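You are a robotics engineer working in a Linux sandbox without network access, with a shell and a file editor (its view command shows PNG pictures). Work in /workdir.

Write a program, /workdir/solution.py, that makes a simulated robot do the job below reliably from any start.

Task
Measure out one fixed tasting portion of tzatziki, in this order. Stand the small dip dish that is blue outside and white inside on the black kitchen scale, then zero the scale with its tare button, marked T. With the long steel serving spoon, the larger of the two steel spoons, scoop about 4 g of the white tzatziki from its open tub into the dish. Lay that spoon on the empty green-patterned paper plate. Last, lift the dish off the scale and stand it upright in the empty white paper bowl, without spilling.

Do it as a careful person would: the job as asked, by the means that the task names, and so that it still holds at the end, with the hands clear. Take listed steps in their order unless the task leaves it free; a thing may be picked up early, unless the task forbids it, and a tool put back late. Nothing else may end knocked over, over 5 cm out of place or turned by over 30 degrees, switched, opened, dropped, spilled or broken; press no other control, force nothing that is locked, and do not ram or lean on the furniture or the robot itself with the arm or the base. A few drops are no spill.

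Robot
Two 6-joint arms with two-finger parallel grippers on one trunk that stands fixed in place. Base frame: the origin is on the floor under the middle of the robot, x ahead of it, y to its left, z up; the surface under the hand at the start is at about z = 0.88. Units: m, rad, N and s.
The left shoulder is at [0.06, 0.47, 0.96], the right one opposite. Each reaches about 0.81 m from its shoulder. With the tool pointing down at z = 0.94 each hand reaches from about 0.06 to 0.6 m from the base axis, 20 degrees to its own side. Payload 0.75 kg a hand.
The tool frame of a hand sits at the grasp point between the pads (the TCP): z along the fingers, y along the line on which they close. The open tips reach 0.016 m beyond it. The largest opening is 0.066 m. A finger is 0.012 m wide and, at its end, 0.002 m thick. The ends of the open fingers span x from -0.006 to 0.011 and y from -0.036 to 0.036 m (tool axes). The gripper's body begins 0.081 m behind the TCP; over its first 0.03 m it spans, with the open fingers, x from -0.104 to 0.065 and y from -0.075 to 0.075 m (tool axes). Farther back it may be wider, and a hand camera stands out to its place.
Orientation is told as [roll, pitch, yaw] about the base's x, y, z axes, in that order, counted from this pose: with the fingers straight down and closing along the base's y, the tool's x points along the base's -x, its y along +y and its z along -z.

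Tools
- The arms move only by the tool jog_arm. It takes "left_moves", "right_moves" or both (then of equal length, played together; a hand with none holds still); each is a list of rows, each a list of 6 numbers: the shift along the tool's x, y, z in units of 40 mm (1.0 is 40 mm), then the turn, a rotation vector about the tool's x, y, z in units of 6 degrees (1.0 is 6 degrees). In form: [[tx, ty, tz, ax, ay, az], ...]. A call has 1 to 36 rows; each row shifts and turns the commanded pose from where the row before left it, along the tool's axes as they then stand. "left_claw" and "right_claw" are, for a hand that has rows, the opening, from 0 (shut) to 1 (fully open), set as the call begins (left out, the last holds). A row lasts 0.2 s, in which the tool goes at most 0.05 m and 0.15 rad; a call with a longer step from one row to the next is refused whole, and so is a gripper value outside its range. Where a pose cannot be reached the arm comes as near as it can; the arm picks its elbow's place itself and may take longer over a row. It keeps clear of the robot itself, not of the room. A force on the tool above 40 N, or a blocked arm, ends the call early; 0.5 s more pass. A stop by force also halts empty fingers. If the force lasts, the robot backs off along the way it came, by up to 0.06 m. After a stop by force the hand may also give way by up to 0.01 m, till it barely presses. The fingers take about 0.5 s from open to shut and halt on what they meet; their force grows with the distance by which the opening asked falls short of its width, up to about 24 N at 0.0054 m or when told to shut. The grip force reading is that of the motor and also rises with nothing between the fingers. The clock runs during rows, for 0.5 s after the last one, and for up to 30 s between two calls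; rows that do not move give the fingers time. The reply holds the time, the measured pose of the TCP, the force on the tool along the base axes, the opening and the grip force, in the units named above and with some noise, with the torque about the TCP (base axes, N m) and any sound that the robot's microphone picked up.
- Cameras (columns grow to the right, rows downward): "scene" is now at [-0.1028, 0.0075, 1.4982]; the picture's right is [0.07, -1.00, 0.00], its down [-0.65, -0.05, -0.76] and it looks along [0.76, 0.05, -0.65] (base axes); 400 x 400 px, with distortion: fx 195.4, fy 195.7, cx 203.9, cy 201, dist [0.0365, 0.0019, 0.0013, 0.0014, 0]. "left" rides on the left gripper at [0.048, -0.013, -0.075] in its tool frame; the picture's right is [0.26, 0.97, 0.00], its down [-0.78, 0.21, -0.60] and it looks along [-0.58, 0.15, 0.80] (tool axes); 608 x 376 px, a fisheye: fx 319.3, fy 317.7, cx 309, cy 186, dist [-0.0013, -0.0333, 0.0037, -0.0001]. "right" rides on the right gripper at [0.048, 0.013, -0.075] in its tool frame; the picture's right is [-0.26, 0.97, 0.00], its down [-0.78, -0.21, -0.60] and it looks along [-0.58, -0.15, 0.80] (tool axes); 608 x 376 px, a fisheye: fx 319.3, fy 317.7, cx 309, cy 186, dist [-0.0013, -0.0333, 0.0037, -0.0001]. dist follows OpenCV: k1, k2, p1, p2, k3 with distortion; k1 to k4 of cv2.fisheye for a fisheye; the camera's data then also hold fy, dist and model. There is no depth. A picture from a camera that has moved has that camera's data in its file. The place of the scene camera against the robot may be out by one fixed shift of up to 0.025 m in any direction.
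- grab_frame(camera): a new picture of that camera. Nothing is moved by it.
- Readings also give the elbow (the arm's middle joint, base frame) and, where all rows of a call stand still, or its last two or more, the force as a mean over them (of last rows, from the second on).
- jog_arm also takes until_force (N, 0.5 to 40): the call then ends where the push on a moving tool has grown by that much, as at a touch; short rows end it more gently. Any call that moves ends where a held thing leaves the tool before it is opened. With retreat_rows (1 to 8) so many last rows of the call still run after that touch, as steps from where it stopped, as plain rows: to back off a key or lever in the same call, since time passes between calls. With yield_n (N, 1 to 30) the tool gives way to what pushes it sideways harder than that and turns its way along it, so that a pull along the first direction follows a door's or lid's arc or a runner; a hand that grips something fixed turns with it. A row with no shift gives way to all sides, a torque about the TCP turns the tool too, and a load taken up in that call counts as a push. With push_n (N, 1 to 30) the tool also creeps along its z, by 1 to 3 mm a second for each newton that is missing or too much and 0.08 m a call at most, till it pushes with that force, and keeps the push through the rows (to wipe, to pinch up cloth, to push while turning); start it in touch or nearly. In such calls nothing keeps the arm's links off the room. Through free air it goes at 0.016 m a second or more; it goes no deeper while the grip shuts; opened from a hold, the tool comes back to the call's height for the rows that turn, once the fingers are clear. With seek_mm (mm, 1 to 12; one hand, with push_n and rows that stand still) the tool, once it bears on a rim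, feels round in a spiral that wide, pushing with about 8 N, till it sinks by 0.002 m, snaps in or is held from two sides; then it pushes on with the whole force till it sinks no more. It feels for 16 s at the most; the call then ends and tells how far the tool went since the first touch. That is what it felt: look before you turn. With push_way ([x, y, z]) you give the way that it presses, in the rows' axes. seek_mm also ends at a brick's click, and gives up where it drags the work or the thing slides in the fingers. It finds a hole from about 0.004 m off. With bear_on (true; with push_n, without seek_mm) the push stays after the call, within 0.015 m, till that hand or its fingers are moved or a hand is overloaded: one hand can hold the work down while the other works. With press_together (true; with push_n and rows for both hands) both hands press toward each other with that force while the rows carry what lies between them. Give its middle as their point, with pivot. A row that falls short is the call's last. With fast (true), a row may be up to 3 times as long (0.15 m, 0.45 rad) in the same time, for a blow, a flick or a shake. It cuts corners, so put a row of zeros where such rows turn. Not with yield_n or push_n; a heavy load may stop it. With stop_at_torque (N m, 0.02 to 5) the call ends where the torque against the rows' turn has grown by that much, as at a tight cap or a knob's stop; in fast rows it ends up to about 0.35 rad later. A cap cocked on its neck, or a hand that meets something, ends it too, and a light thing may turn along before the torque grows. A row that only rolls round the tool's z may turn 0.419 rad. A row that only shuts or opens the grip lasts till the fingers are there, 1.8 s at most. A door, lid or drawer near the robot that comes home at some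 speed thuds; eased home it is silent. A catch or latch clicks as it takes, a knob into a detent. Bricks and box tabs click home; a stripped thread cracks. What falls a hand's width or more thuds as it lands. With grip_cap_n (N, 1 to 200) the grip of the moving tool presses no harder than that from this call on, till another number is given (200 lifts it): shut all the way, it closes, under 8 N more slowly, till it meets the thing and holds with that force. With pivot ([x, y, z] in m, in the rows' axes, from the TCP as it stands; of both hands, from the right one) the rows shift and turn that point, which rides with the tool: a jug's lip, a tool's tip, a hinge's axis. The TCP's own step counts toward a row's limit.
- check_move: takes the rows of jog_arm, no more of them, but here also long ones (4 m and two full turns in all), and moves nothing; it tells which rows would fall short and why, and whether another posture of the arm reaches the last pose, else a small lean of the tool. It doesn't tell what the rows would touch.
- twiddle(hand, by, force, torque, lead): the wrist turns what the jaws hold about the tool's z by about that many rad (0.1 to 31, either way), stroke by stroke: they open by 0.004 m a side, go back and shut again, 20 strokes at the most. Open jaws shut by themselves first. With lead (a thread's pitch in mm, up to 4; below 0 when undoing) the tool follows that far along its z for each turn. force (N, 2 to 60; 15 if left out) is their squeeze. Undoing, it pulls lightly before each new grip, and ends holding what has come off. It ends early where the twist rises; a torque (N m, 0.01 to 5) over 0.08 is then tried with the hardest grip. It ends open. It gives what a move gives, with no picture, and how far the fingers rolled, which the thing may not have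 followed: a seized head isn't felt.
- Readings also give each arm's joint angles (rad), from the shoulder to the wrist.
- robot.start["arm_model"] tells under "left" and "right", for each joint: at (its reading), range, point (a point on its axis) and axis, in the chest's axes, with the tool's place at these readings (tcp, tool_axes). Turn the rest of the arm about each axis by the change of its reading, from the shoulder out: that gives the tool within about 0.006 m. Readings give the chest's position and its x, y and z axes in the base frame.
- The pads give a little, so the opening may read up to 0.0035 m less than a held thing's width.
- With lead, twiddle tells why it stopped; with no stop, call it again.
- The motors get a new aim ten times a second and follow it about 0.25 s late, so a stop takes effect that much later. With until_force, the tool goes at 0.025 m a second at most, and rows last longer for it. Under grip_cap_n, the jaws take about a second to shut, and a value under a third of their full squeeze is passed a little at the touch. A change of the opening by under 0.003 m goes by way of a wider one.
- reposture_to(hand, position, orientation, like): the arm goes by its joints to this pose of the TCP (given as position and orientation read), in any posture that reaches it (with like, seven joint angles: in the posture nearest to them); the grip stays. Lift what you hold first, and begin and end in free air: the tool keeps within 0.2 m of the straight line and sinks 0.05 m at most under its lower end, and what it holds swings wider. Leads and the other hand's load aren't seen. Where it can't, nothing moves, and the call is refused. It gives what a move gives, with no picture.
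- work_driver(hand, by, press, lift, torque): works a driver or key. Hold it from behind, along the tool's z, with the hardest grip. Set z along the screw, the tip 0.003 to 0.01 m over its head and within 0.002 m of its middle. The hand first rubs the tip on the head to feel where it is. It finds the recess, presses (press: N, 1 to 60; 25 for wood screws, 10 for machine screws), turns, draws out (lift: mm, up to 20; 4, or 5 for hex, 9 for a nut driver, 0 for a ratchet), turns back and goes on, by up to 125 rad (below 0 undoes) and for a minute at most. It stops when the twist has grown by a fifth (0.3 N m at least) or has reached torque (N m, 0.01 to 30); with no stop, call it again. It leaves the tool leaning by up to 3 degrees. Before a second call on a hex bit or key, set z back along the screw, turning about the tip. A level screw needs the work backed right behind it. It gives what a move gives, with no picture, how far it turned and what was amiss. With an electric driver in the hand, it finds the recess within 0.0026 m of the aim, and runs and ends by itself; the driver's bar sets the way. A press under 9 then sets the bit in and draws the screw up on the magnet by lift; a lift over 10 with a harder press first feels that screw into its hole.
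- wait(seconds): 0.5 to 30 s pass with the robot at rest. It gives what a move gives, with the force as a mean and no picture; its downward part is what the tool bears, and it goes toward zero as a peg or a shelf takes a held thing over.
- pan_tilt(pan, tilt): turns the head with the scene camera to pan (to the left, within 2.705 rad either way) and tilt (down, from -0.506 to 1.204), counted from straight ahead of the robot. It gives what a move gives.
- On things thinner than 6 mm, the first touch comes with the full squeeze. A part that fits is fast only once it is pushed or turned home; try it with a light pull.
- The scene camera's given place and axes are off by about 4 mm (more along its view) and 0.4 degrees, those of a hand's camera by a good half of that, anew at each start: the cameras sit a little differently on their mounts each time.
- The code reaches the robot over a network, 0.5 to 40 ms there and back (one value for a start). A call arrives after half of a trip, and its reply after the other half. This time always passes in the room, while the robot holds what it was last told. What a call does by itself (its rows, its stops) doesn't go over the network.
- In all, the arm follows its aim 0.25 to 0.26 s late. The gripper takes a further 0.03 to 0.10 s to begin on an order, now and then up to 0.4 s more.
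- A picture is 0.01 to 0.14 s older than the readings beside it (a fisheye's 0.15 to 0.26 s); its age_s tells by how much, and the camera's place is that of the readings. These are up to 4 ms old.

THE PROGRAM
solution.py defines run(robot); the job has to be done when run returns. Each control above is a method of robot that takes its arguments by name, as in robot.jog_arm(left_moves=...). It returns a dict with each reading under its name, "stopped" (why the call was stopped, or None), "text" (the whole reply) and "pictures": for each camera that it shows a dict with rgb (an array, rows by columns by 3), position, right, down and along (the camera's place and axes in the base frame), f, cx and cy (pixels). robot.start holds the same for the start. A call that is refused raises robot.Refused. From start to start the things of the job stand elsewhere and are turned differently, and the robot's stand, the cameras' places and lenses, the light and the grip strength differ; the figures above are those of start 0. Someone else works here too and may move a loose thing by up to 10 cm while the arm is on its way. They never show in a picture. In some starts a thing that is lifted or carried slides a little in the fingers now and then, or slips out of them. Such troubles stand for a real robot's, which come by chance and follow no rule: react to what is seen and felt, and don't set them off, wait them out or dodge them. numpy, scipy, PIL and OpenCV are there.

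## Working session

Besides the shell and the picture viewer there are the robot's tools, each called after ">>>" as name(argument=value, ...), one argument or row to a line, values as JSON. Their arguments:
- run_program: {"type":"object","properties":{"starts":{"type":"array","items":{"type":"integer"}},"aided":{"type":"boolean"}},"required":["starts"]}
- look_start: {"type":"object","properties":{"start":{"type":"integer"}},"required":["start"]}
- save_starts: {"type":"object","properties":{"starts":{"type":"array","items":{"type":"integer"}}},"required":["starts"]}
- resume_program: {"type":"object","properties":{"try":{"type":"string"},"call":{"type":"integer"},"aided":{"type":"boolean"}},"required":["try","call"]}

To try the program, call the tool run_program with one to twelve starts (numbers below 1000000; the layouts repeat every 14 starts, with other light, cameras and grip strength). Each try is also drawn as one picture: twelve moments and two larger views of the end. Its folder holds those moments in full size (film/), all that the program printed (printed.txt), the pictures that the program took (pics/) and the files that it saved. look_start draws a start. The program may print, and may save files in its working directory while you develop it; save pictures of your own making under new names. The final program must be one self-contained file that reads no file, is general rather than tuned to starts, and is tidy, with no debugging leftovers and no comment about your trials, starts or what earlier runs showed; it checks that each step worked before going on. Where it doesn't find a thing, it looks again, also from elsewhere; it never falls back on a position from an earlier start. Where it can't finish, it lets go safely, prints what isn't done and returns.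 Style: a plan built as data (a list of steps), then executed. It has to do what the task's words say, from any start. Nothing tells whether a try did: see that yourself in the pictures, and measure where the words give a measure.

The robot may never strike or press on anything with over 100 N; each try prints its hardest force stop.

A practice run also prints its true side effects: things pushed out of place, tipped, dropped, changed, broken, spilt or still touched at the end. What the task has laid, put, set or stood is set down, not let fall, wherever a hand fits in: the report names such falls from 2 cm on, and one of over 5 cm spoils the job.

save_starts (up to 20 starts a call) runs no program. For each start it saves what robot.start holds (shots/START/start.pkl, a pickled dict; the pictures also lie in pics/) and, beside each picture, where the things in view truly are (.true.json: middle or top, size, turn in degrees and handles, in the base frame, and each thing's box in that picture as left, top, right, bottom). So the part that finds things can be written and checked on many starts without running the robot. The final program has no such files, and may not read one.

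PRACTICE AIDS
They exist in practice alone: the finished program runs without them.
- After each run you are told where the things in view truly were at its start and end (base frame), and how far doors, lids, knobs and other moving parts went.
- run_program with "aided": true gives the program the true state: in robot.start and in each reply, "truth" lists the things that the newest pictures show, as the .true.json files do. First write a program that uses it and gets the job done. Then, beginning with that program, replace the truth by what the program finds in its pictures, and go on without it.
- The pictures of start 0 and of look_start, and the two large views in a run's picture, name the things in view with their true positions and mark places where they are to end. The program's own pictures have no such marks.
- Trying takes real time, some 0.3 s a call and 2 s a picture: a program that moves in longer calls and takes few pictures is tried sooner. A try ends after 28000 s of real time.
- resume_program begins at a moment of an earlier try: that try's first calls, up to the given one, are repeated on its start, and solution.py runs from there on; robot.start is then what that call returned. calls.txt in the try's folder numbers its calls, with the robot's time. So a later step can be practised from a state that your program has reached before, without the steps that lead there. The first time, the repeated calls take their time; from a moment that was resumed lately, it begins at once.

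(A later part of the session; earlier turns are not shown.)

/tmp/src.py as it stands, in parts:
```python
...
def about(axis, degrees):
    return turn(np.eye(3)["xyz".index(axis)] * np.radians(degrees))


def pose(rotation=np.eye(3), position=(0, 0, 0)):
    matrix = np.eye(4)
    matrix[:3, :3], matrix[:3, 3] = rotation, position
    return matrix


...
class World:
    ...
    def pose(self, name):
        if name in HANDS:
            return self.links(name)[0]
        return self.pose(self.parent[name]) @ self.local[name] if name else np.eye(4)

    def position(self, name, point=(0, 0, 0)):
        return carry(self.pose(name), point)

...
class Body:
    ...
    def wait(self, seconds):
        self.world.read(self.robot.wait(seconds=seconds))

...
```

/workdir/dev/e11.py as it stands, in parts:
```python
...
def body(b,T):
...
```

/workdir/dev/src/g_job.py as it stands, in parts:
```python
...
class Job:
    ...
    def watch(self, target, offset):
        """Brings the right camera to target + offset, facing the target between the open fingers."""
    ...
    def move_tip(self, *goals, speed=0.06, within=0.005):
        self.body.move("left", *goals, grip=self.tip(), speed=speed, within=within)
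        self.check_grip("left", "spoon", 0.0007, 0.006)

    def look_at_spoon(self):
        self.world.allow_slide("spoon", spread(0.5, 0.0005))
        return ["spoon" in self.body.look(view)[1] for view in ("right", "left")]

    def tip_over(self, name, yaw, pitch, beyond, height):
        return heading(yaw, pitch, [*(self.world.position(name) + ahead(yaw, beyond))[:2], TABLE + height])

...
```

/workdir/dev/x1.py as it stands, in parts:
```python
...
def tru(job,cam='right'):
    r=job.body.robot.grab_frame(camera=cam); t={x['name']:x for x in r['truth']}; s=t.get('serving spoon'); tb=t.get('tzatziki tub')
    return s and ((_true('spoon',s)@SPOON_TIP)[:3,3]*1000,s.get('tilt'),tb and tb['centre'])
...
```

```bash
cd /workdir/dev; cat mk.py zdev.py pics.py p.sh v.py; ls ../runs
```

```text
import sys,glob,base64,py_compile
# usage: mk.py [final] [resume=RUN:CALL] [first=N] [last=N] [exp=file] [quiet]
a=dict((x.split('=')+[1])[:2] for x in sys.argv[1:])
s=''.join(open(f).read() for f in sorted(glob.glob('/workdir/dev/src/[a-y]_*.py')))
if 'final' in a: s=''.join(l for l in s.splitlines(True) if 'picture.note' not in l)
else:
    s+=open('/workdir/dev/zdev.py').read()
    if 'resume' in a:
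        r,c=a['resume'].split(':'); s+='RESUME=%r\n'%base64.b64encode(open(f'/workdir/runs/{r}/state_{c}.pkl','rb').read())
    for k in('first','last'):
        if k in a: s+=f'{k.upper()}={a[k]}\n'
    if 'quiet' in a: s+='VERBOSE=False\n'
    if 'exp' in a: s+=open('/workdir/dev/'+a['exp']).read()+'\nEXPERIMENT=experiment\n'
open('/workdir/solution.py','w').write(s); py_compile.compile('/workdir/solution.py',doraise=True)

# ======== dev wrapper
import pickle, base64, traceback, sys
np.set_printoptions(precision=1,suppress=True,linewidth=200)
_NAMES={'plate':'paper plate','bowl':'paper bowl','tub':'tzatziki tub','dish':'dip dish','scale':'kitchen scale','spoon':'serving spoon'}
LOG=[]
def _true(n,t):
    c=np.array(t['centre']); yaw=t['yaw']+(90 if n=='scale' else 0)
    if n=='spoon':
        R=about('z',yaw)@about('y',t.get('tilt',0)); return pose(R,c-R@[0,0,.0105])
    return pose(about('z',yaw),[c[0],c[1],c[2]-.015 if n=='dish' else TABLE])
class Spy:
    def __init__(s,robot,calls=0): s.robot=robot; s.start=robot.start; s.Refused=robot.Refused; s.calls=calls; s.truth={}; s.time=robot.start.get('time',0); s.last=robot.start
    def __getattr__(s,name):
        def f(**k):
            r=getattr(s.robot,name)(**k); s.calls+=1
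            if 'time' in r: s.time=r['time']; s.last=r
            if name=='grab_frame': s.truth={t['name']:t for t in r.get('truth') or []}
            if r.get('stopped'): print('  STOPPED',s.calls,r['stopped'])
            return r
        return f
def _state(w): return pickle.dumps({k:v for k,v in w.__dict__.items() if k!='chains'})
_look=Body.look
def look(self,view):
    before=_state(self.world); pic,seen=_look(self,view); w=self.world; spy=self.robot; out=[]
    for n in THINGS:
        if n not in w.local: continue
        v=pic.in_view(n,w.relative(n,view+' camera')[0])
        if n not in seen and v<.3: continue
        s=f'{n}:{seen[n].support:.2f}' if n in seen else f'[{n} {v:.1f}]'
        t=spy.truth.get(_NAMES[n]); ts=spy.truth.get('kitchen scale') or getattr(self,'_ts',None); self._ts=ts
        if t and ts and n in('dish','spoon') :
            off=(w.position('scale')-_true('scale',ts)[:3,3]); T=_true(n,t)
            if n=='spoon':
                e=twist_between(T@SPOON_TIP,w.pose(n)@SPOON_TIP); s+=f'(tip{(e[3:]-off)*1000} yaw{np.degrees(e[2]):.1f} pitch{-np.degrees(np.arcsin(w.pose(n)[2,0])):.1f}/{t.get("tilt",0)})'
            else: s+=f'({(w.position(n)-T[:3,3]-off)*1000} tilt{np.degrees(np.arccos(min(1,w.pose(n)[2,2]))):.0f}/{t.get("tilt",0)})'
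        out.append(s)
    print(f'  L{len(LOG)} c{spy.calls} t{spy.time:.0f} {view}',' '.join(out))
    LOG.append(dict(view=view,data=dict(pic.data),before=before,after=_state(w),truth=spy.truth,seen=list(seen),call=spy.calls,time=spy.time))
    return pic,seen
Body.look=look
_move=Body.move
def move(self,hand,*goals,grip=np.eye(4),**k):
    c=self.robot.calls; _move(self,hand,*goals,grip=grip,**k); m=twist_between(goals[-1],self.world.pose(hand)@grip); r=self.robot.last
    if VERBOSE: print(f'    m c{self.robot.calls} {hand} n{self.robot.calls-c} to{goals[-1][:3,3]*1000} miss{m[3:]*1000}{np.degrees(m[:3])} w{self.world.opening[hand]*1000:.1f} F{r[hand+"_wrist_force"]}')
Body.move=move
_search=World.search
def search(self,picture,view,name,*a):
    old=self.position(name) if name in self.local else np.zeros(3); r=_search(self,picture,view,name,*a)
    print('  SEARCH',view,name,r and ('%.2f'%r.support,self.position(name)*1000,(self.position(name)-old)*1000 if old.any() else ''))
    if LOG: LOG[-1]['after']=_state(self); LOG[-1]['seen']+=[name] if r else []
    return r
World.search=search
_rd=read_display
def read_display(p,f):
    p.note=None; r=_rd(p,f); LOG[-1]['display']=p.note; print('  display',r,p.note and '(%d %.2f, %d %.2f)'%p.note[1:]); return r
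def checkpoint(job,tag):
    b=job.body; st=dict(tag=tag,calls=b.robot.calls,world=_state(job.world),chains={h:c.__dict__ for h,c in job.world.chains.items()},
        body={k:v for k,v in b.__dict__.items() if k not in('robot','world')},job={k:v for k,v in job.__dict__.items() if k not in('body','world')})
    pickle.dump(st,open(f'state_{b.robot.calls}.pkl','wb')); print('## checkpoint',tag,'call',b.robot.calls,'t',b.robot.time)
def restore(robot,st):
    job=Job.__new__(Job); b=Body.__new__(Body); w=World.__new__(World)
    w.__dict__.update(pickle.loads(st['world'])); w.chains={}
    for h,d in st['chains'].items(): w.chains[h]=Chain.__new__(Chain); w.chains[h].__dict__.update(d)
    b.__dict__.update(st['body']); b.world=w; b.robot=Spy(robot,st['calls']); job.__dict__.update(st['job']); job.body=b; job.world=w
    return job
def _wrap(name):
    f=getattr(Job,name)
    def g(job,*a,**k):
        checkpoint(job,name); return f(job,*a,**k)
    setattr(Job,name,g); return f,g
_sub=dict(_wrap(n) for n in ['survey','move_dish','tare','take_spoon','scoop','pour','empty_spoon','lay_spoon'] if hasattr(Job,n))
PLAN=[(p[0],_sub.get(p[1],p[1]),*p[2:]) for p in PLAN]
_run=run; VERBOSE=True; RESUME=None; FIRST=0; LAST=99; EXPERIMENT=None
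def run(robot):
    global PLAN,Job
    full=PLAN; real=Job
    try:
        PLAN=PLAN[FIRST:LAST]
        if RESUME:
            job=restore(robot,pickle.loads(base64.b64decode(RESUME)))
            if EXPERIMENT: return EXPERIMENT(job)
            init=Job.__init__; Job.__init__=lambda s,r: s.__dict__.update(job.__dict__)
            _run(job.body.robot)
        elif EXPERIMENT: EXPERIMENT(Job(Spy(robot)))
        else: _run(Spy(robot))
    except Exception: traceback.print_exc(file=sys.stdout)
    finally:
        PLAN=full; pickle.dump(LOG,open('log.pkl','wb')); print('.'*1900)
import sys,cv2,glob,numpy as np
# pics.py RUN cam "indices" y0,y1,x0,x1 zoom cols
r,cam,idx,box,z,cols=sys.argv[1:7]; y0,y1,x0,x1=map(int,box.split(',')); z=float(z); cols=int(cols)
f=sorted(glob.glob(f'/workdir/runs/{r}/pics/*{cam}.png')); n=len(f); print(n); ims=[]
for i in eval(idx):
    im=cv2.resize(cv2.imread(f[i])[y0:y1,x0:x1],None,fx=z,fy=z,interpolation=cv2.INTER_CUBIC)
    if cam=='right': im=im[::-1,::-1].copy()
    cv2.putText(im,str(i),(3,16),0,.55,(0,255,255),2); ims.append(im)
while len(ims)%cols: ims.append(0*ims[0])
cv2.imwrite('/workdir/view/a.png',np.vstack([np.hstack(ims[i:i+cols]) for i in range(0,len(ims),cols)]))
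#!/bin/bash
# p.sh RUN [from-pattern]
grep -v '^\.\.\.' /workdir/runs/$1/printed.txt | sed -E 's/ +/ /g; s/\[ /[/g; s/ \]/]/g' | awk -v p="${2:-.}" '$0~p{f=1} f' | sed -E "s/ F\[.*//; s/dish:[0-9.]+\([^)]*\)/dish/" | cut -c1-230
from off import *
L=pickle.load(open(f'/workdir/runs/{sys.argv[1]}/log.pkl','rb')); w=World(load(int(sys.argv[1].split('start')[1])%14))
st=sorted(glob.glob(f'/workdir/runs/{sys.argv[1]}/state_*.pkl'))
if st:
    for h,d in pickle.load(open(st[0],'rb'))['chains'].items(): w.chains[h].__dict__.update(d)
def get(i,k='after'):
    r=L[i]; w.__dict__.update(pickle.loads(r[k])); return r,w.picture(r['data'],r['view'])
if __name__=='__main__':
    ims=[]
    for i in eval(sys.argv[2]):
        if i>=len(L): break
        r,pic=get(i); names=['none'] if 'raw' in sys.argv else None
        if 'raw' in sys.argv: pic.free[:]=1
        if r['view']=='scene':
            c=pic.pixels(carry(inverse(w.pose('scene camera')),[.42,.05,.9])); x,y=np.clip((c*2.5-[304,188]).astype(int),0,[392,624]); im=draw(w,pic,'scene',r['seen'],2.5,names)[y:y+376,x:x+608].copy()
        else: im=draw(w,pic,r['view'],r['seen'],1,names)
        cv2.putText(im,f"{i} {r['view']}",(5,20),0,.6,(255,255,0),2); ims.append(im)
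    sheet(ims,3 if len(ims)>4 else 2,'a.png')
002_start0
003_start0
003_start1
003_start2
004_start0
005_start0
006_start0
007_start0
008_start0
009_start0
010_start0
011_start0
012_start0
013_start0
014_start0
015_start0
016_start1
016_start11
016_start3
017_start0
018_start1
019_start1
020_start1
021_start1
022_start1
023_start1
024_start1
025_start1
026_start1
027_start0
027_start1
028_start1
029_start1
030_start1
031_start1
032_start1
033_start1
```

```bash
cd /workdir/dev; ./p.sh 033_start1 | tail -20; python3 pics.py 033_start1 right "range(0,n)" 40,260,190,430 2 3; cat ../runs/007_start0/calls.txt | sed -n 85,110p | cut -c1-420
```

```text
 down(yaw=35); M(T(20,.055,yaw=35)); done('yaw35')
 ~~~~^^^^^^^^
 File "solution.py", line 1272, in down
 def down(**k): M(T(26,.07,**k),w=.004,s=.05); M(T(26,.031,**k),w=.006); job.body.wait(2)
 ~^^^^^^^^^^^^^^^^^^^^^^^^^^^^
 File "solution.py", line 1269, in <lambda>
 M=lambda *g,s=.025,w=.02: job.move_tip(*g,speed=s,within=w)
 ~~~~~~~~~~~~^^^^^^^^^^^^^^^^^^^^^
 File "solution.py", line 1046, in move_tip
 self.body.move("left", *goals, grip=self.tip(), speed=speed, within=within)
 ~~~~~~~~~~~~~~^^^^^^^^^^^^^^^^^^^^^^^^^^^^^^^^^^^^^^^^^^^^^^^^^^^^^^^^^^^^^
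 File "solution.py", line 1197, in move
 c=self.robot.calls; _move(self,hand,*goals,grip=grip,**k); m=twist_between(goals[-1],self.world.pose(hand)@grip); r=self.robot.last
 ~~~~~^^^^^^^^^^^^^^^^^^^^^^^^^^^^^^^^
 File "solution.py", line 767, in move
 self.glide(hand, goals, grip, speed)
 ~~~~~~~~~~^^^^^^^^^^^^^^^^^^^^^^^^^^
 File "solution.py", line 756, in glide
 raise Trouble(f"the {hand} arm can't reach there")
<run_path>.Trouble: the left arm can't reach there
1
85 100.4 s jog_arm
86 101.5 s jog_arm
87 102.4 s jog_arm
88 103.4 s jog_arm
89 103.4 s grab_frame
90 104.5 s jog_arm
91 105.5 s jog_arm
92 106.4 s jog_arm
93 107.4 s jog_arm
94 107.4 s grab_frame
95 110.9 s wait
96 110.9 s grab_frame
97 112.5 s jog_arm
98 113.4 s jog_arm
99 113.5 s grab_frame
100 115.5 s jog_arm
101 116.8 s jog_arm
102 116.8 s grab_frame
103 116.9 s grab_frame
```

View /workdir/view/a.png

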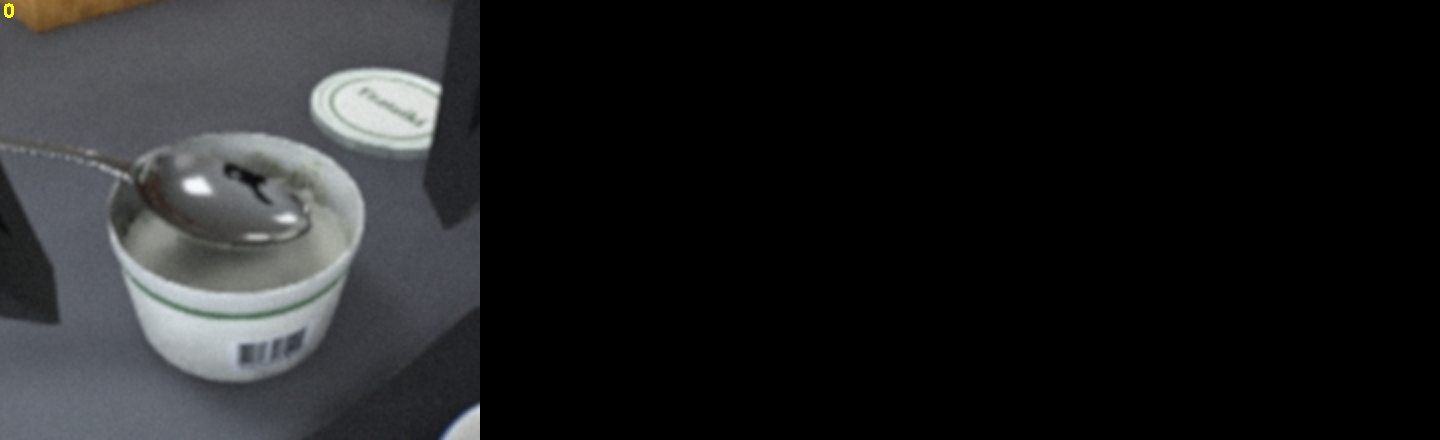

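```bash
cd /workdir/runs/007_start0; ls; ls pics | head -60; cat printed.txt | grep -v '^\.\.\.' | tail -60 | cut -c1-250
```

```text
calls.txt
film
film.png
log.pkl
pics
printed.txt
solution.py
081_scene.json
081_scene.png
086_right.json
086_right.png
090_right.json
090_right.png
096_right.json
096_right.png
102_right.json
102_right.png
108_right.json
108_right.png
113_right.json
113_right.png
116_right.json
116_right.png
119_right.json
119_right.png
123_right.json
123_right.png
124_left.json
124_left.png
   TRUTH {'name': 'serving spoon', 'centre': [0.361, 0.133, 0.986], 'yaw': 2.0, 'tilt': 12, 'foot_top_z': [0.948, 1.024], 'handles': [[0.324, 0.132, 0.993]]}
right t 84.5 to [ 0.439 -0.117  1.059] err mm [-3.4 -2.7  0.2] deg [-0.6 -0.1 -0.1] F [-16.4, -14.0, -8.9] w 0.0658 0.0
  settled [-3.361 -2.708  0.238] [-0.613 -0.063 -0.148]
left t 86.7 to [0.438 0.111 1.022] err mm [-3.7  2.2  8.3] deg [-0.6 -0.  -0.3] F [-11.4, 9.1, -1.7] w 0.012 24.0
left t 87.6 to [0.441 0.109 1.015] err mm [-3.1  2.3  9.1] deg [-1.   0.  -0.3] F [-9.5, 8.3, -1.8] w 0.012 23.6
  settled [-0.12   0.539  2.426] [-0.48   0.081 -0.049]
   TRUTH {'name': 'serving spoon', 'centre': [0.469, 0.09, 1.005], 'yaw': -44.0, 'tilt': 11, 'foot_top_z': [0.968, 1.042], 'handles': [[0.443, 0.116, 1.012]]}
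left t 88.8 to [0.448 0.102 1.024] err mm [-3.7  0.8  8.6] deg [-1.1 -0.4 -0.5] F [-13.7, 11.6, -5.9] w 0.012 23.8
left t 89.7 to [0.451 0.102 1.017] err mm [-2.4  2.4  6.9] deg [-1.  -0.2  0. ] F [-11.5, 11.7, -4.7] w 0.012 23.7
left t 90.6 to [0.45  0.1   1.017] err mm [-1.7  2.6  7.8] deg [-0.9 -0.2  0.1] F [-11.0, 12.3, -6.2] w 0.012 24.6
  settled [0.75  0.61  0.833] [ 0.029 -0.025  0.106]
   TRUTH {'name': 'serving spoon', 'centre': [0.475, 0.085, 0.997], 'yaw': -45.0, 'tilt': 26, 'foot_top_z': [0.929, 1.065], 'handles': [[0.451, 0.109, 1.013]]}
left t 92.0 to [0.448 0.102 1.004] err mm [ 0.9  0.  12.6] deg [-1.  -0.8  0.4] F [3.3, -2.9, 6.3] w 0.012 24.7
left t 93.3 to [0.447 0.102 0.993] err mm [-0.1 -0.2 14. ] deg [-1.3 -1.  -0. ] F [0.2, 1.5, 3.5] w 0.012 23.8
left t 94.3 to [0.448 0.102 0.99 ] err mm [-1.  -0.  15.7] deg [-1.8 -0.9  0.1] F [2.1, -2.0, 6.3] w 0.012 24.2
left t 95.2 to [0.449 0.102 0.988] err mm [-0.8  1.6 12.5] deg [-1.3 -0.9  0.2] F [-5.6, 5.5, -0.6] w 0.012 23.9
  settled [-0.05   1.61  -2.667] [0.385 0.034 0.061]
   TRUTH {'name': 'serving spoon', 'centre': [0.474, 0.086, 0.973], 'yaw': -45.0, 'tilt': 26, 'foot_top_z': [0.905, 1.042], 'handles': [[0.45, 0.11, 0.989]]}
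   TRUTH {'name': 'tzatziki tub', 'centre': [0.544, 0.027, 0.914], 'yaw': -4.0, 'tilt': 0, 'foot_top_z': [0.88, 0.947]}
left t 96.4 to [0.448 0.102 0.998] err mm [ 0.5 -0.9  4. ] deg [-0.6 -0.3  0. ] F [8.6, -9.5, 3.9] w 0.012 23.4
left t 97.3 to [0.448 0.103 0.994] err mm [ 0.9 -1.5  6.9] deg [-1.1 -0.5 -0.1] F [5.1, -6.1, 2.2] w 0.012 23.5
left t 98.3 to [0.447 0.104 0.991] err mm [-0.2 -0.9  8.6] deg [-1.2 -0.3 -0.2] F [1.9, -1.9, 0.8] w 0.012 24.4
left t 99.4 to [0.448 0.103 0.989] err mm [ 0.6  0.9 10.2] deg [-1.1 -0.5  0.2] F [1.7, -0.4, 3.7] w 0.012 23.3
  settled [0.55  1.91  2.133] [ 0.086 -0.157  0.389]
   TRUTH {'name': 'serving spoon', 'centre': [0.475, 0.086, 0.972], 'yaw': -44.0, 'tilt': 26, 'foot_top_z': [0.904, 1.041], 'handles': [[0.451, 0.11, 0.988]]}
   TRUTH {'name': 'tzatziki tub', 'centre': [0.544, 0.027, 0.914], 'yaw': -4.0, 'tilt': 0, 'foot_top_z': [0.88, 0.947]}
left t 100.4 to [0.448 0.102 0.994] err mm [-0.4 -1.4  7.1] deg [-0.9 -0.2 -0.3] F [5.9, -8.2, 3.4] w 0.012 24.5
left t 101.5 to [0.448 0.103 0.988] err mm [ 0.2 -0.4 10.3] deg [-1.1 -0.5 -0.1] F [5.7, -3.9, 4.5] w 0.012 23.9
left t 102.4 to [0.448 0.103 0.984] err mm [ 0.7  0.2 13.8] deg [-1.4 -0.9  0. ] F [-0.1, 1.1, 2.6] w 0.012 23.8
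left t 103.4 to [0.447 0.102 0.981] err mm [ 0.9  0.4 14.7] deg [-1.7 -1.   0.1] F [0.0, 1.4, 2.8] w 0.012 23.5
  settled [0.35  0.41  1.733] [-0.333 -0.158  0.13 ]
   TRUTH {'name': 'serving spoon', 'centre': [0.475, 0.085, 0.968], 'yaw': -45.0, 'tilt': 25, 'foot_top_z': [0.9, 1.036], 'handles': [[0.451, 0.109, 0.984]]}
   TRUTH {'name': 'tzatziki tub', 'centre': [0.544, 0.027, 0.914], 'yaw': -4.0, 'tilt': 0, 'foot_top_z': [0.88, 0.947]}
left t 104.5 to [0.448 0.102 0.991] err mm [-0.2  0.5  4.3] deg [-0.3  0.1  0.2] F [4.4, -3.9, 1.7] w 0.012 23.8
left t 105.5 to [0.448 0.102 0.987] err mm [-0.1 -0.2  7.2] deg [-0.9 -0.4  0.1] F [7.0, -5.5, 4.1] w 0.012 23.7
left t 106.4 to [0.448 0.102 0.984] err mm [-0.9  0.   9. ] deg [-1.1 -0.4 -0.1] F [-1.6, 2.2, -1.5] w 0.012 24.5
left t 107.4 to [0.449 0.102 0.982] err mm [-1.6  0.1 10.8] deg [-1.4 -0.5 -0.2] F [-2.2, 1.2, 1.7] w 0.012 23.7
  settled [-0.85   0.11   2.333] [-0.326 -0.085 -0.136]
   TRUTH {'name': 'serving spoon', 'centre': [0.473, 0.084, 0.966], 'yaw': -45.0, 'tilt': 26, 'foot_top_z': [0.898, 1.034], 'handles': [[0.449, 0.108, 0.982]]}
   TRUTH {'name': 'tzatziki tub', 'centre': [0.544, 0.027, 0.914], 'yaw': -4.0, 'tilt': 0, 'foot_top_z': [0.88, 0.947]}
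left t 112.5 to [0.443 0.107 0.996] err mm [ 0.  -2.5 -3.9] deg [-0.2  0.6 -0.3] F [12.8, -13.4, -0.9] w 0.012 24.1
left t 113.4 to [0.443 0.109 0.999] err mm [ 0.4 -2.5 -3.3] deg [-0.4  0.9 -0.3] F [10.0, -10.0, -3.6] w 0.012 24.4
  settled [ 0.401 -0.439 -0.137] [-0.226  0.423  0.02 ]
   TRUTH {'name': 'serving spoon', 'centre': [0.472, 0.087, 0.971], 'yaw': -45.0, 'tilt': 20, 'foot_top_z': [0.915, 1.028], 'handles': [[0.447, 0.112, 0.984]]}
left t 115.5 to [0.436 0.113 0.981] err mm [ 3.1 -1.4  3.5] deg [4.4 5.2 0.5] F [12.8, -9.7, -2.6] w 0.012 24.2
left t 116.8 to [0.434 0.114 0.978] err mm [ 5.7 -3.1  7.6] deg [7.8 8.9 0.9] F [12.9, -10.0, -2.6] w 0.012 24.1
  settled [ 3.221 -1.989  4.749] [4.22  4.742 0.53 ]
   TRUTH {'name': 'serving spoon', 'centre': [0.47, 0.087, 0.969], 'yaw': -44.0, 'tilt': 8, 'foot_top_z': [0.939, 0.999], 'handles': [[0.443, 0.112, 0.974]]}
```

```bash
cd /workdir/dev; python3 pics.py 007_start0 right "range(0,n)" 0,376,100,520 1.1 3; cat ../runs/007_start0/printed.txt | grep -v '^\.\.\.' | head -30 | cut -c1-200; tail -50 ../runs/007_start0/solution.py
```

```text
9
   TRUTH {'name': 'serving spoon', 'centre': [0.361, 0.133, 0.986], 'yaw': 2.0, 'tilt': 12, 'foot_top_z': [0.948, 1.024], 'handles': [[0.324, 0.132, 0.993]]}
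right t 84.5 to [ 0.439 -0.117  1.059] err mm [-3.4 -2.7  0.2] deg [-0.6 -0.1 -0.1] F [-16.4, -14.0, -8.9] w 0.0658 0.0
  settled [-3.361 -2.708  0.238] [-0.613 -0.063 -0.148]
left t 86.7 to [0.438 0.111 1.022] err mm [-3.7  2.2  8.3] deg [-0.6 -0.  -0.3] F [-11.4, 9.1, -1.7] w 0.012 24.0
left t 87.6 to [0.441 0.109 1.015] err mm [-3.1  2.3  9.1] deg [-1.   0.  -0.3] F [-9.5, 8.3, -1.8] w 0.012 23.6
  settled [-0.12   0.539  2.426] [-0.48   0.081 -0.049]
   TRUTH {'name': 'serving spoon', 'centre': [0.469, 0.09, 1.005], 'yaw': -44.0, 'tilt': 11, 'foot_top_z': [0.968, 1.042], 'handles': [[0.443, 0.116, 1.012]]}
left t 88.8 to [0.448 0.102 1.024] err mm [-3.7  0.8  8.6] deg [-1.1 -0.4 -0.5] F [-13.7, 11.6, -5.9] w 0.012 23.8
left t 89.7 to [0.451 0.102 1.017] err mm [-2.4  2.4  6.9] deg [-1.  -0.2  0. ] F [-11.5, 11.7, -4.7] w 0.012 23.7
left t 90.6 to [0.45  0.1   1.017] err mm [-1.7  2.6  7.8] deg [-0.9 -0.2  0.1] F [-11.0, 12.3, -6.2] w 0.012 24.6
  settled [0.75  0.61  0.833] [ 0.029 -0.025  0.106]
   TRUTH {'name': 'serving spoon', 'centre': [0.475, 0.085, 0.997], 'yaw': -45.0, 'tilt': 26, 'foot_top_z': [0.929, 1.065], 'handles': [[0.451, 0.109, 1.013]]}
left t 92.0 to [0.448 0.102 1.004] err mm [ 0.9  0.  12.6] deg [-1.  -0.8  0.4] F [3.3, -2.9, 6.3] w 0.012 24.7
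left t 93.3 to [0.447 0.102 0.993] err mm [-0.1 -0.2 14. ] deg [-1.3 -1.  -0. ] F [0.2, 1.5, 3.5] w 0.012 23.8
left t 94.3 to [0.448 0.102 0.99 ] err mm [-1.  -0.  15.7] deg [-1.8 -0.9  0.1] F [2.1, -2.0, 6.3] w 0.012 24.2
left t 95.2 to [0.449 0.102 0.988] err mm [-0.8  1.6 12.5] deg [-1.3 -0.9  0.2] F [-5.6, 5.5, -0.6] w 0.012 23.9
  settled [-0.05   1.61  -2.667] [0.385 0.034 0.061]
   TRUTH {'name': 'serving spoon', 'centre': [0.474, 0.086, 0.973], 'yaw': -45.0, 'tilt': 26, 'foot_top_z': [0.905, 1.042], 'handles': [[0.45, 0.11, 0.989]]}
   TRUTH {'name': 'tzatziki tub', 'centre': [0.544, 0.027, 0.914], 'yaw': -4.0, 'tilt': 0, 'foot_top_z': [0.88, 0.947]}
left t 96.4 to [0.448 0.102 0.998] err mm [ 0.5 -0.9  4. ] deg [-0.6 -0.3  0. ] F [8.6, -9.5, 3.9] w 0.012 23.4
left t 97.3 to [0.448 0.103 0.994] err mm [ 0.9 -1.5  6.9] deg [-1.1 -0.5 -0.1] F [5.1, -6.1, 2.2] w 0.012 23.5
left t 98.3 to [0.447 0.104 0.991] err mm [-0.2 -0.9  8.6] deg [-1.2 -0.3 -0.2] F [1.9, -1.9, 0.8] w 0.012 24.4
left t 99.4 to [0.448 0.103 0.989] err mm [ 0.6  0.9 10.2] deg [-1.1 -0.5  0.2] F [1.7, -0.4, 3.7] w 0.012 23.3
  settled [0.55  1.91  2.133] [ 0.086 -0.157  0.389]
   TRUTH {'name': 'serving spoon', 'centre': [0.475, 0.086, 0.972], 'yaw': -44.0, 'tilt': 26, 'foot_top_z': [0.904, 1.041], 'handles': [[0.451, 0.11, 0.988]]}
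   TRUTH {'name': 'tzatziki tub', 'centre': [0.544, 0.027, 0.914], 'yaw': -4.0, 'tilt': 0, 'foot_top_z': [0.88, 0.947]}
left t 100.4 to [0.448 0.102 0.994] err mm [-0.4 -1.4  7.1] deg [-0.9 -0.2 -0.3] F [5.9, -8.2, 3.4] w 0.012 24.5
left t 101.5 to [0.448 0.103 0.988] err mm [ 0.2 -0.4 10.3] deg [-1.1 -0.5 -0.1] F [5.7, -3.9, 4.5] w 0.012 23.9
left t 102.4 to [0.448 0.103 0.984] err mm [ 0.7  0.2 13.8] deg [-1.4 -0.9  0. ] F [-0.1, 1.1, 2.6] w 0.012 23.8
left t 103.4 to [0.447 0.102 0.981] err mm [ 0.9  0.4 14.7] deg [-1.7 -1.   0.1] F [0.0, 1.4, 2.8] w 0.012 23.5
    def cal(s,h,names=None):
        g=s.snap(h); s.note(g); p=g['pictures'][h]
        b=refine(p,s.T,names=names)
        if b is None or b[0]<90 or np.abs(b[1][3:]).max()>.03 or np.abs(b[1][:3]).max()>.12: print('cal poor'); return
        R,t=b[-2:]; R_,t_=camRp(p); tp,_=pose(s.r,h)
        s.E[h]=R@R_.T; s.d[h]=t+s.E[h]@(tp-t_)-tp
        print('cal',h,b[0],np.degrees(b[1][:3]),s.d[h]*1000)
    def to(s,h,p,R,n=0,tol=.0015,**kw):
        pm=np.array(p)-s.d[h]; Rm=s.E[h].T@R
        s.go(h,pm,Rm,**kw); kw.pop('claw',None)
        for i in range(n):
            q,Q=pose(s.r,h); rv=Rot.from_matrix(Rm@Q.T).as_rotvec()
            if np.linalg.norm(pm-q)<tol and np.linalg.norm(rv)<.008: break
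            c,C=s.cmd[h]; s.go(h,c+.8*(pm-q),Rot.from_rotvec(.8*rv).as_matrix()@C,**kw)
        q,Q=pose(s.r,h); print('  settled',(q-pm)*1000,np.degrees(Rot.from_matrix(Q@Rm.T).as_rotvec()))
    def grip(s,h,c,**kw):
        s.go(h,claw=c,still=5,**kw)
    def tell(s,*names,cam='scene'):
        s.note(s.snap(cam))
        for n in names: print('   TRUTH',{k:v for k,v in s.T[n].items() if k not in('size','box')})
V=np.array
TIP=V([.134,0,.006])
class Sp(Aid):
    def hold(s):
        t=s.T['serving spoon']; p,R=s.true('left')
        S=Rz(t['yaw'])@Ry(t['tilt']); s.inR=R.T@S; s.inp=R.T@(V(t['centre'])-p)
    def spoon(s,at,pt,yaw,pitch,roll=0,**kw):
        S=Rz(yaw)@Ry(pitch)@Rx(roll); R=S@s.inR.T
        s.to('left',V(at)-S@pt-R@s.inp,R,**kw)
    def look(s,eye,at,yaw=None):
        v=V(at)-V(eye); yaw=np.degrees(np.arctan2(v[1],v[0])); lean=np.degrees(np.arctan2(np.hypot(v[0],v[1]),-v[2]))-36
        R=ypr(yaw+14,lean); s.to('right',V(eye)-R@[.048,.013,-.075],R,claw=1)
def run(robot):
    b=Sp(robot); T=b.T; keep('start',robot.start)
    try: body(b,T)
    finally: dump()
def body(b,T):
    b.E['left']=Rot.from_rotvec(np.radians([1.6,1.8,-.2])).as_matrix(); b.d['left']=V([2,10,0])/1000
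    b.tell('serving spoon'); b.hold()
    tub=V(T['tzatziki tub']['centre']); dish=V(T['dip dish']['centre'])
    yaw=-42; u=Rz(yaw)[:,0]
    b.look([tub[0]-.14,tub[1]-.2,1.12],tub)
    a=tub+u*.036
    b.spoon([a[0],a[1],.99],TIP,yaw,10,n=1); b.tell('serving spoon',cam='right')
    b.spoon([a[0],a[1],.95],TIP,yaw,24,n=3); b.tell('serving spoon',cam='right')
    for z in (.93,.924,.920,.917):
        b.spoon([a[0],a[1],z],TIP,yaw,24,n=3,step=.005); b.tell('serving spoon','tzatziki tub',cam='right')
    b.r=b.robot.wait(seconds=3); b.snap('right')
    b.spoon([a[0],a[1],.94],TIP,yaw,18,n=1,step=.005); b.tell('serving spoon',cam='right')
    b.spoon([a[0],a[1],.98],TIP,yaw,0,n=1,step=.008,turn=.04); b.tell('serving spoon',cam='right'); b.snap('left')
```

View /workdir/view/a.png

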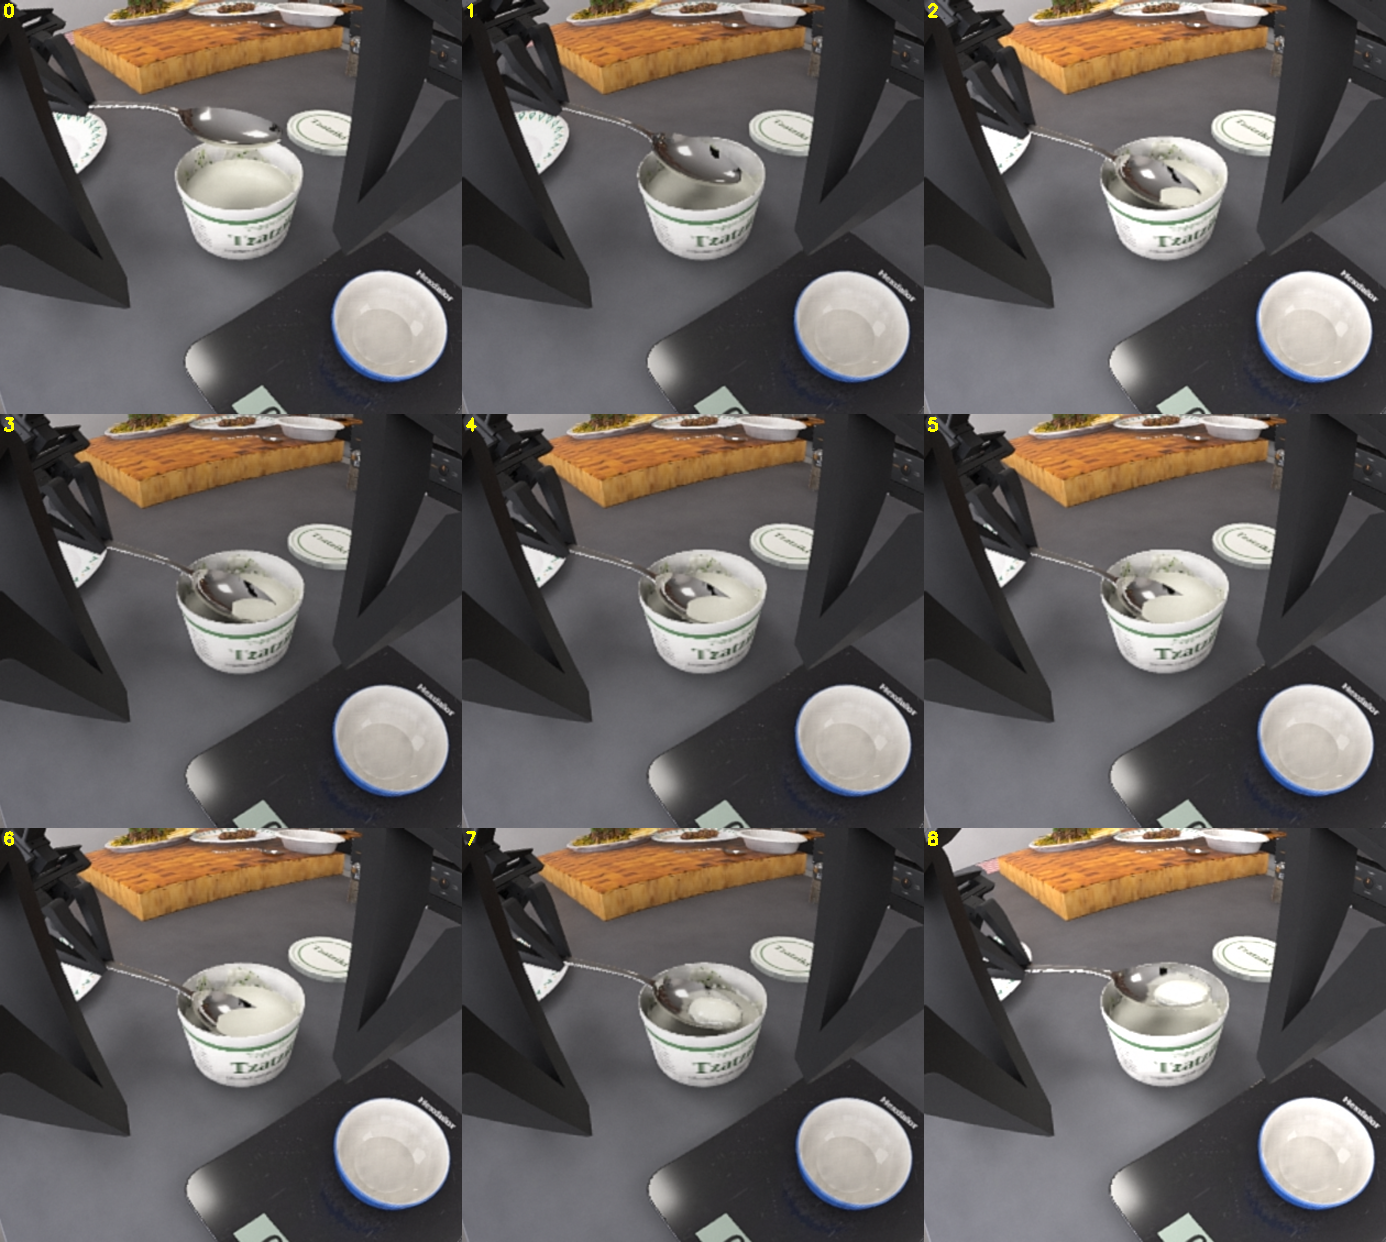

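```bash
cd /workdir/dev; cat xl.py > x1.py; cat >> x1.py <<'E'
def experiment(job):
    def T(p,z,x=.034,yaw=-15,roll=0): return job.tip_over("tub", yaw, p, x, z)@pose(about('x',roll))
    def snap(tag): print('SNAP',tag,job.body.robot.time,tru(job))
    M=lambda *g,s=.025,w=.02: job.move_tip(*g,speed=s,within=w)
    def done(n,**k):
        job.body.wait(1); snap(n); M(T(45,.07,.015),s=.05); job.body.wait(8); M(T(26,.08),s=.05); job.look_at_spoon()
    def down(**k): M(T(26,.07,**k),w=.004,s=.05); M(T(26,.031,**k),w=.006); job.body.wait(2)
    down(); M(T(20,.075),s=.15); done('fast as before')
    down(); M(T(26,.075),s=.23); done('fast 1 row')
    down(); M(T(20,.075),s=.1); done('.1')
    down(); M(T(26,.031,.026),T(26,.031,.038),T(26,.031,.026),T(26,.031,.038),T(20,.055),s=.065); done('wiggle')
    down(); M(T(26,.031,roll=10),T(26,.031,roll=-10),T(20,.055),s=.2); done('rollwiggle')
    tub=job.world.position('tub'); job.watch(tub+[0,0,.05],np.array([-.07,-.1,.15])); down(); M(T(20,.055)); done('near')
E
python3 mk.py resume=029_start1:71 exp=x1.py quiet
```

```text
(no output)
```

>>> resume_program(
  try="029_start1",
  call=71,
  aided=true,
)

```text
start 1: the program ran to its end; ended at 212 s after 57 calls; force stops 0; side effects: serving spoon is still touched; picture: runs/034_start1/film.png
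truly, at the start (base frame, m): dip dish middle [0.302, -0.028, 0.895], turned 179.0 degrees; kitchen scale pan top [0.498, -0.15, 0.898], turned -90.0 degrees; kitchen scale tare button middle [0.394, -0.205, 0.899], slid to -0.0 (shut 0.0, open 0.002); serving spoon middle [0.315, 0.133, 0.89], turned 0.0 degrees; tzatziki tub middle [0.496, 0.02, 0.914], turned 97.0 degrees; paper plate middle [0.371, 0.425, 0.891], turned -17.0 degrees; paper bowl middle [0.31, -0.29, 0.901], turned -90.0 degrees; kitchen scale middle [0.48, -0.15, 0.889], turned -90.0 degrees
truly, at the end (base frame, m): dip dish middle [0.497, -0.15, 0.913], turned 179.0 degrees; kitchen scale pan top [0.498, -0.15, 0.898], turned -90.0 degrees; kitchen scale tare button middle [0.394, -0.205, 0.899], slid to -0.0 (shut 0.0, open 0.002); serving spoon middle [0.409, 0.041, 1.017], turned -14.0 degrees; tzatziki tub middle [0.493, 0.023, 0.914], turned 98.0 degrees; paper plate middle [0.371, 0.425, 0.891], turned -17.0 degrees; paper bowl middle [0.312, -0.32, 0.901], turned -89.0 degrees; kitchen scale middle [0.48, -0.15, 0.889], turned -90.0 degrees; tzatziki tub lid middle [0.7, 0.1, 0.885], turned -90.0 degrees
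truly, parts that move: kitchen scale tare button slides from 0 (shut) to 2 (open) mm: -0 at the start, -0 to -0 on the way, -0 at the end
lf.body.move("right", camera, grip=mount)
    ~~~~~~~~~~~~~~^^^^^^^^^^^^^^^^^^^^^^^^^^^^^
  File "solution.py", line 1197, in move
    c=self.robot.calls; _move(self,hand,*goals,grip=grip,**k); m=twist_between(goals[-1],self.world.pose(hand)@grip); r=self.robot.last
                        ~~~~~^^^^^^^^^^^^^^^^^^^^^^^^^^^^^^^^
  File "solution.py", line 767, in move
    self.glide(hand, goals, grip, speed)
    ~~~~~~~~~~^^^^^^^^^^^^^^^^^^^^^^^^^^
  File "solution.py", line 756, in glide
    raise Trouble(f"the {hand} arm can't reach there")
<run_path>.Trouble: the right arm can't reach there
..............................................................................................................................................................................................................................................................................................................................................................................................................................................................................................................................................................................................................................................................................................................................................................................................................................................................................................................................................................................................................................................................................................................................................................................................................................................................................................................................................................................................................................................................................................................................................................................................................................................................................................................................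..............................................................................................................................................................................................................................................
```

```bash
cd /workdir/dev; ./p.sh 034_start1 | grep SNAP; python3 pics.py 034_start1 right "range(0,n,2)" 40,260,190,430 2 3
```

```text
SNAP fast as before 97.5 (array([524.6, 9.8, 951.6]), 20, [0.496, 0.02, 0.914])
SNAP fast 1 row 121.8 (array([525.2, 15.3, 951.4]), 26, [0.496, 0.02, 0.914])
SNAP .1 145.4 (array([525.2, 12. , 954.6]), 20, [0.496, 0.02, 0.914])
SNAP wiggle 170.8 (array([526.9, 16.2, 939.8]), 19, [0.493, 0.023, 0.914])
SNAP rollwiggle 196.2 (array([526.8, 14.1, 931.6]), 20, [0.493, 0.023, 0.914])
10
```

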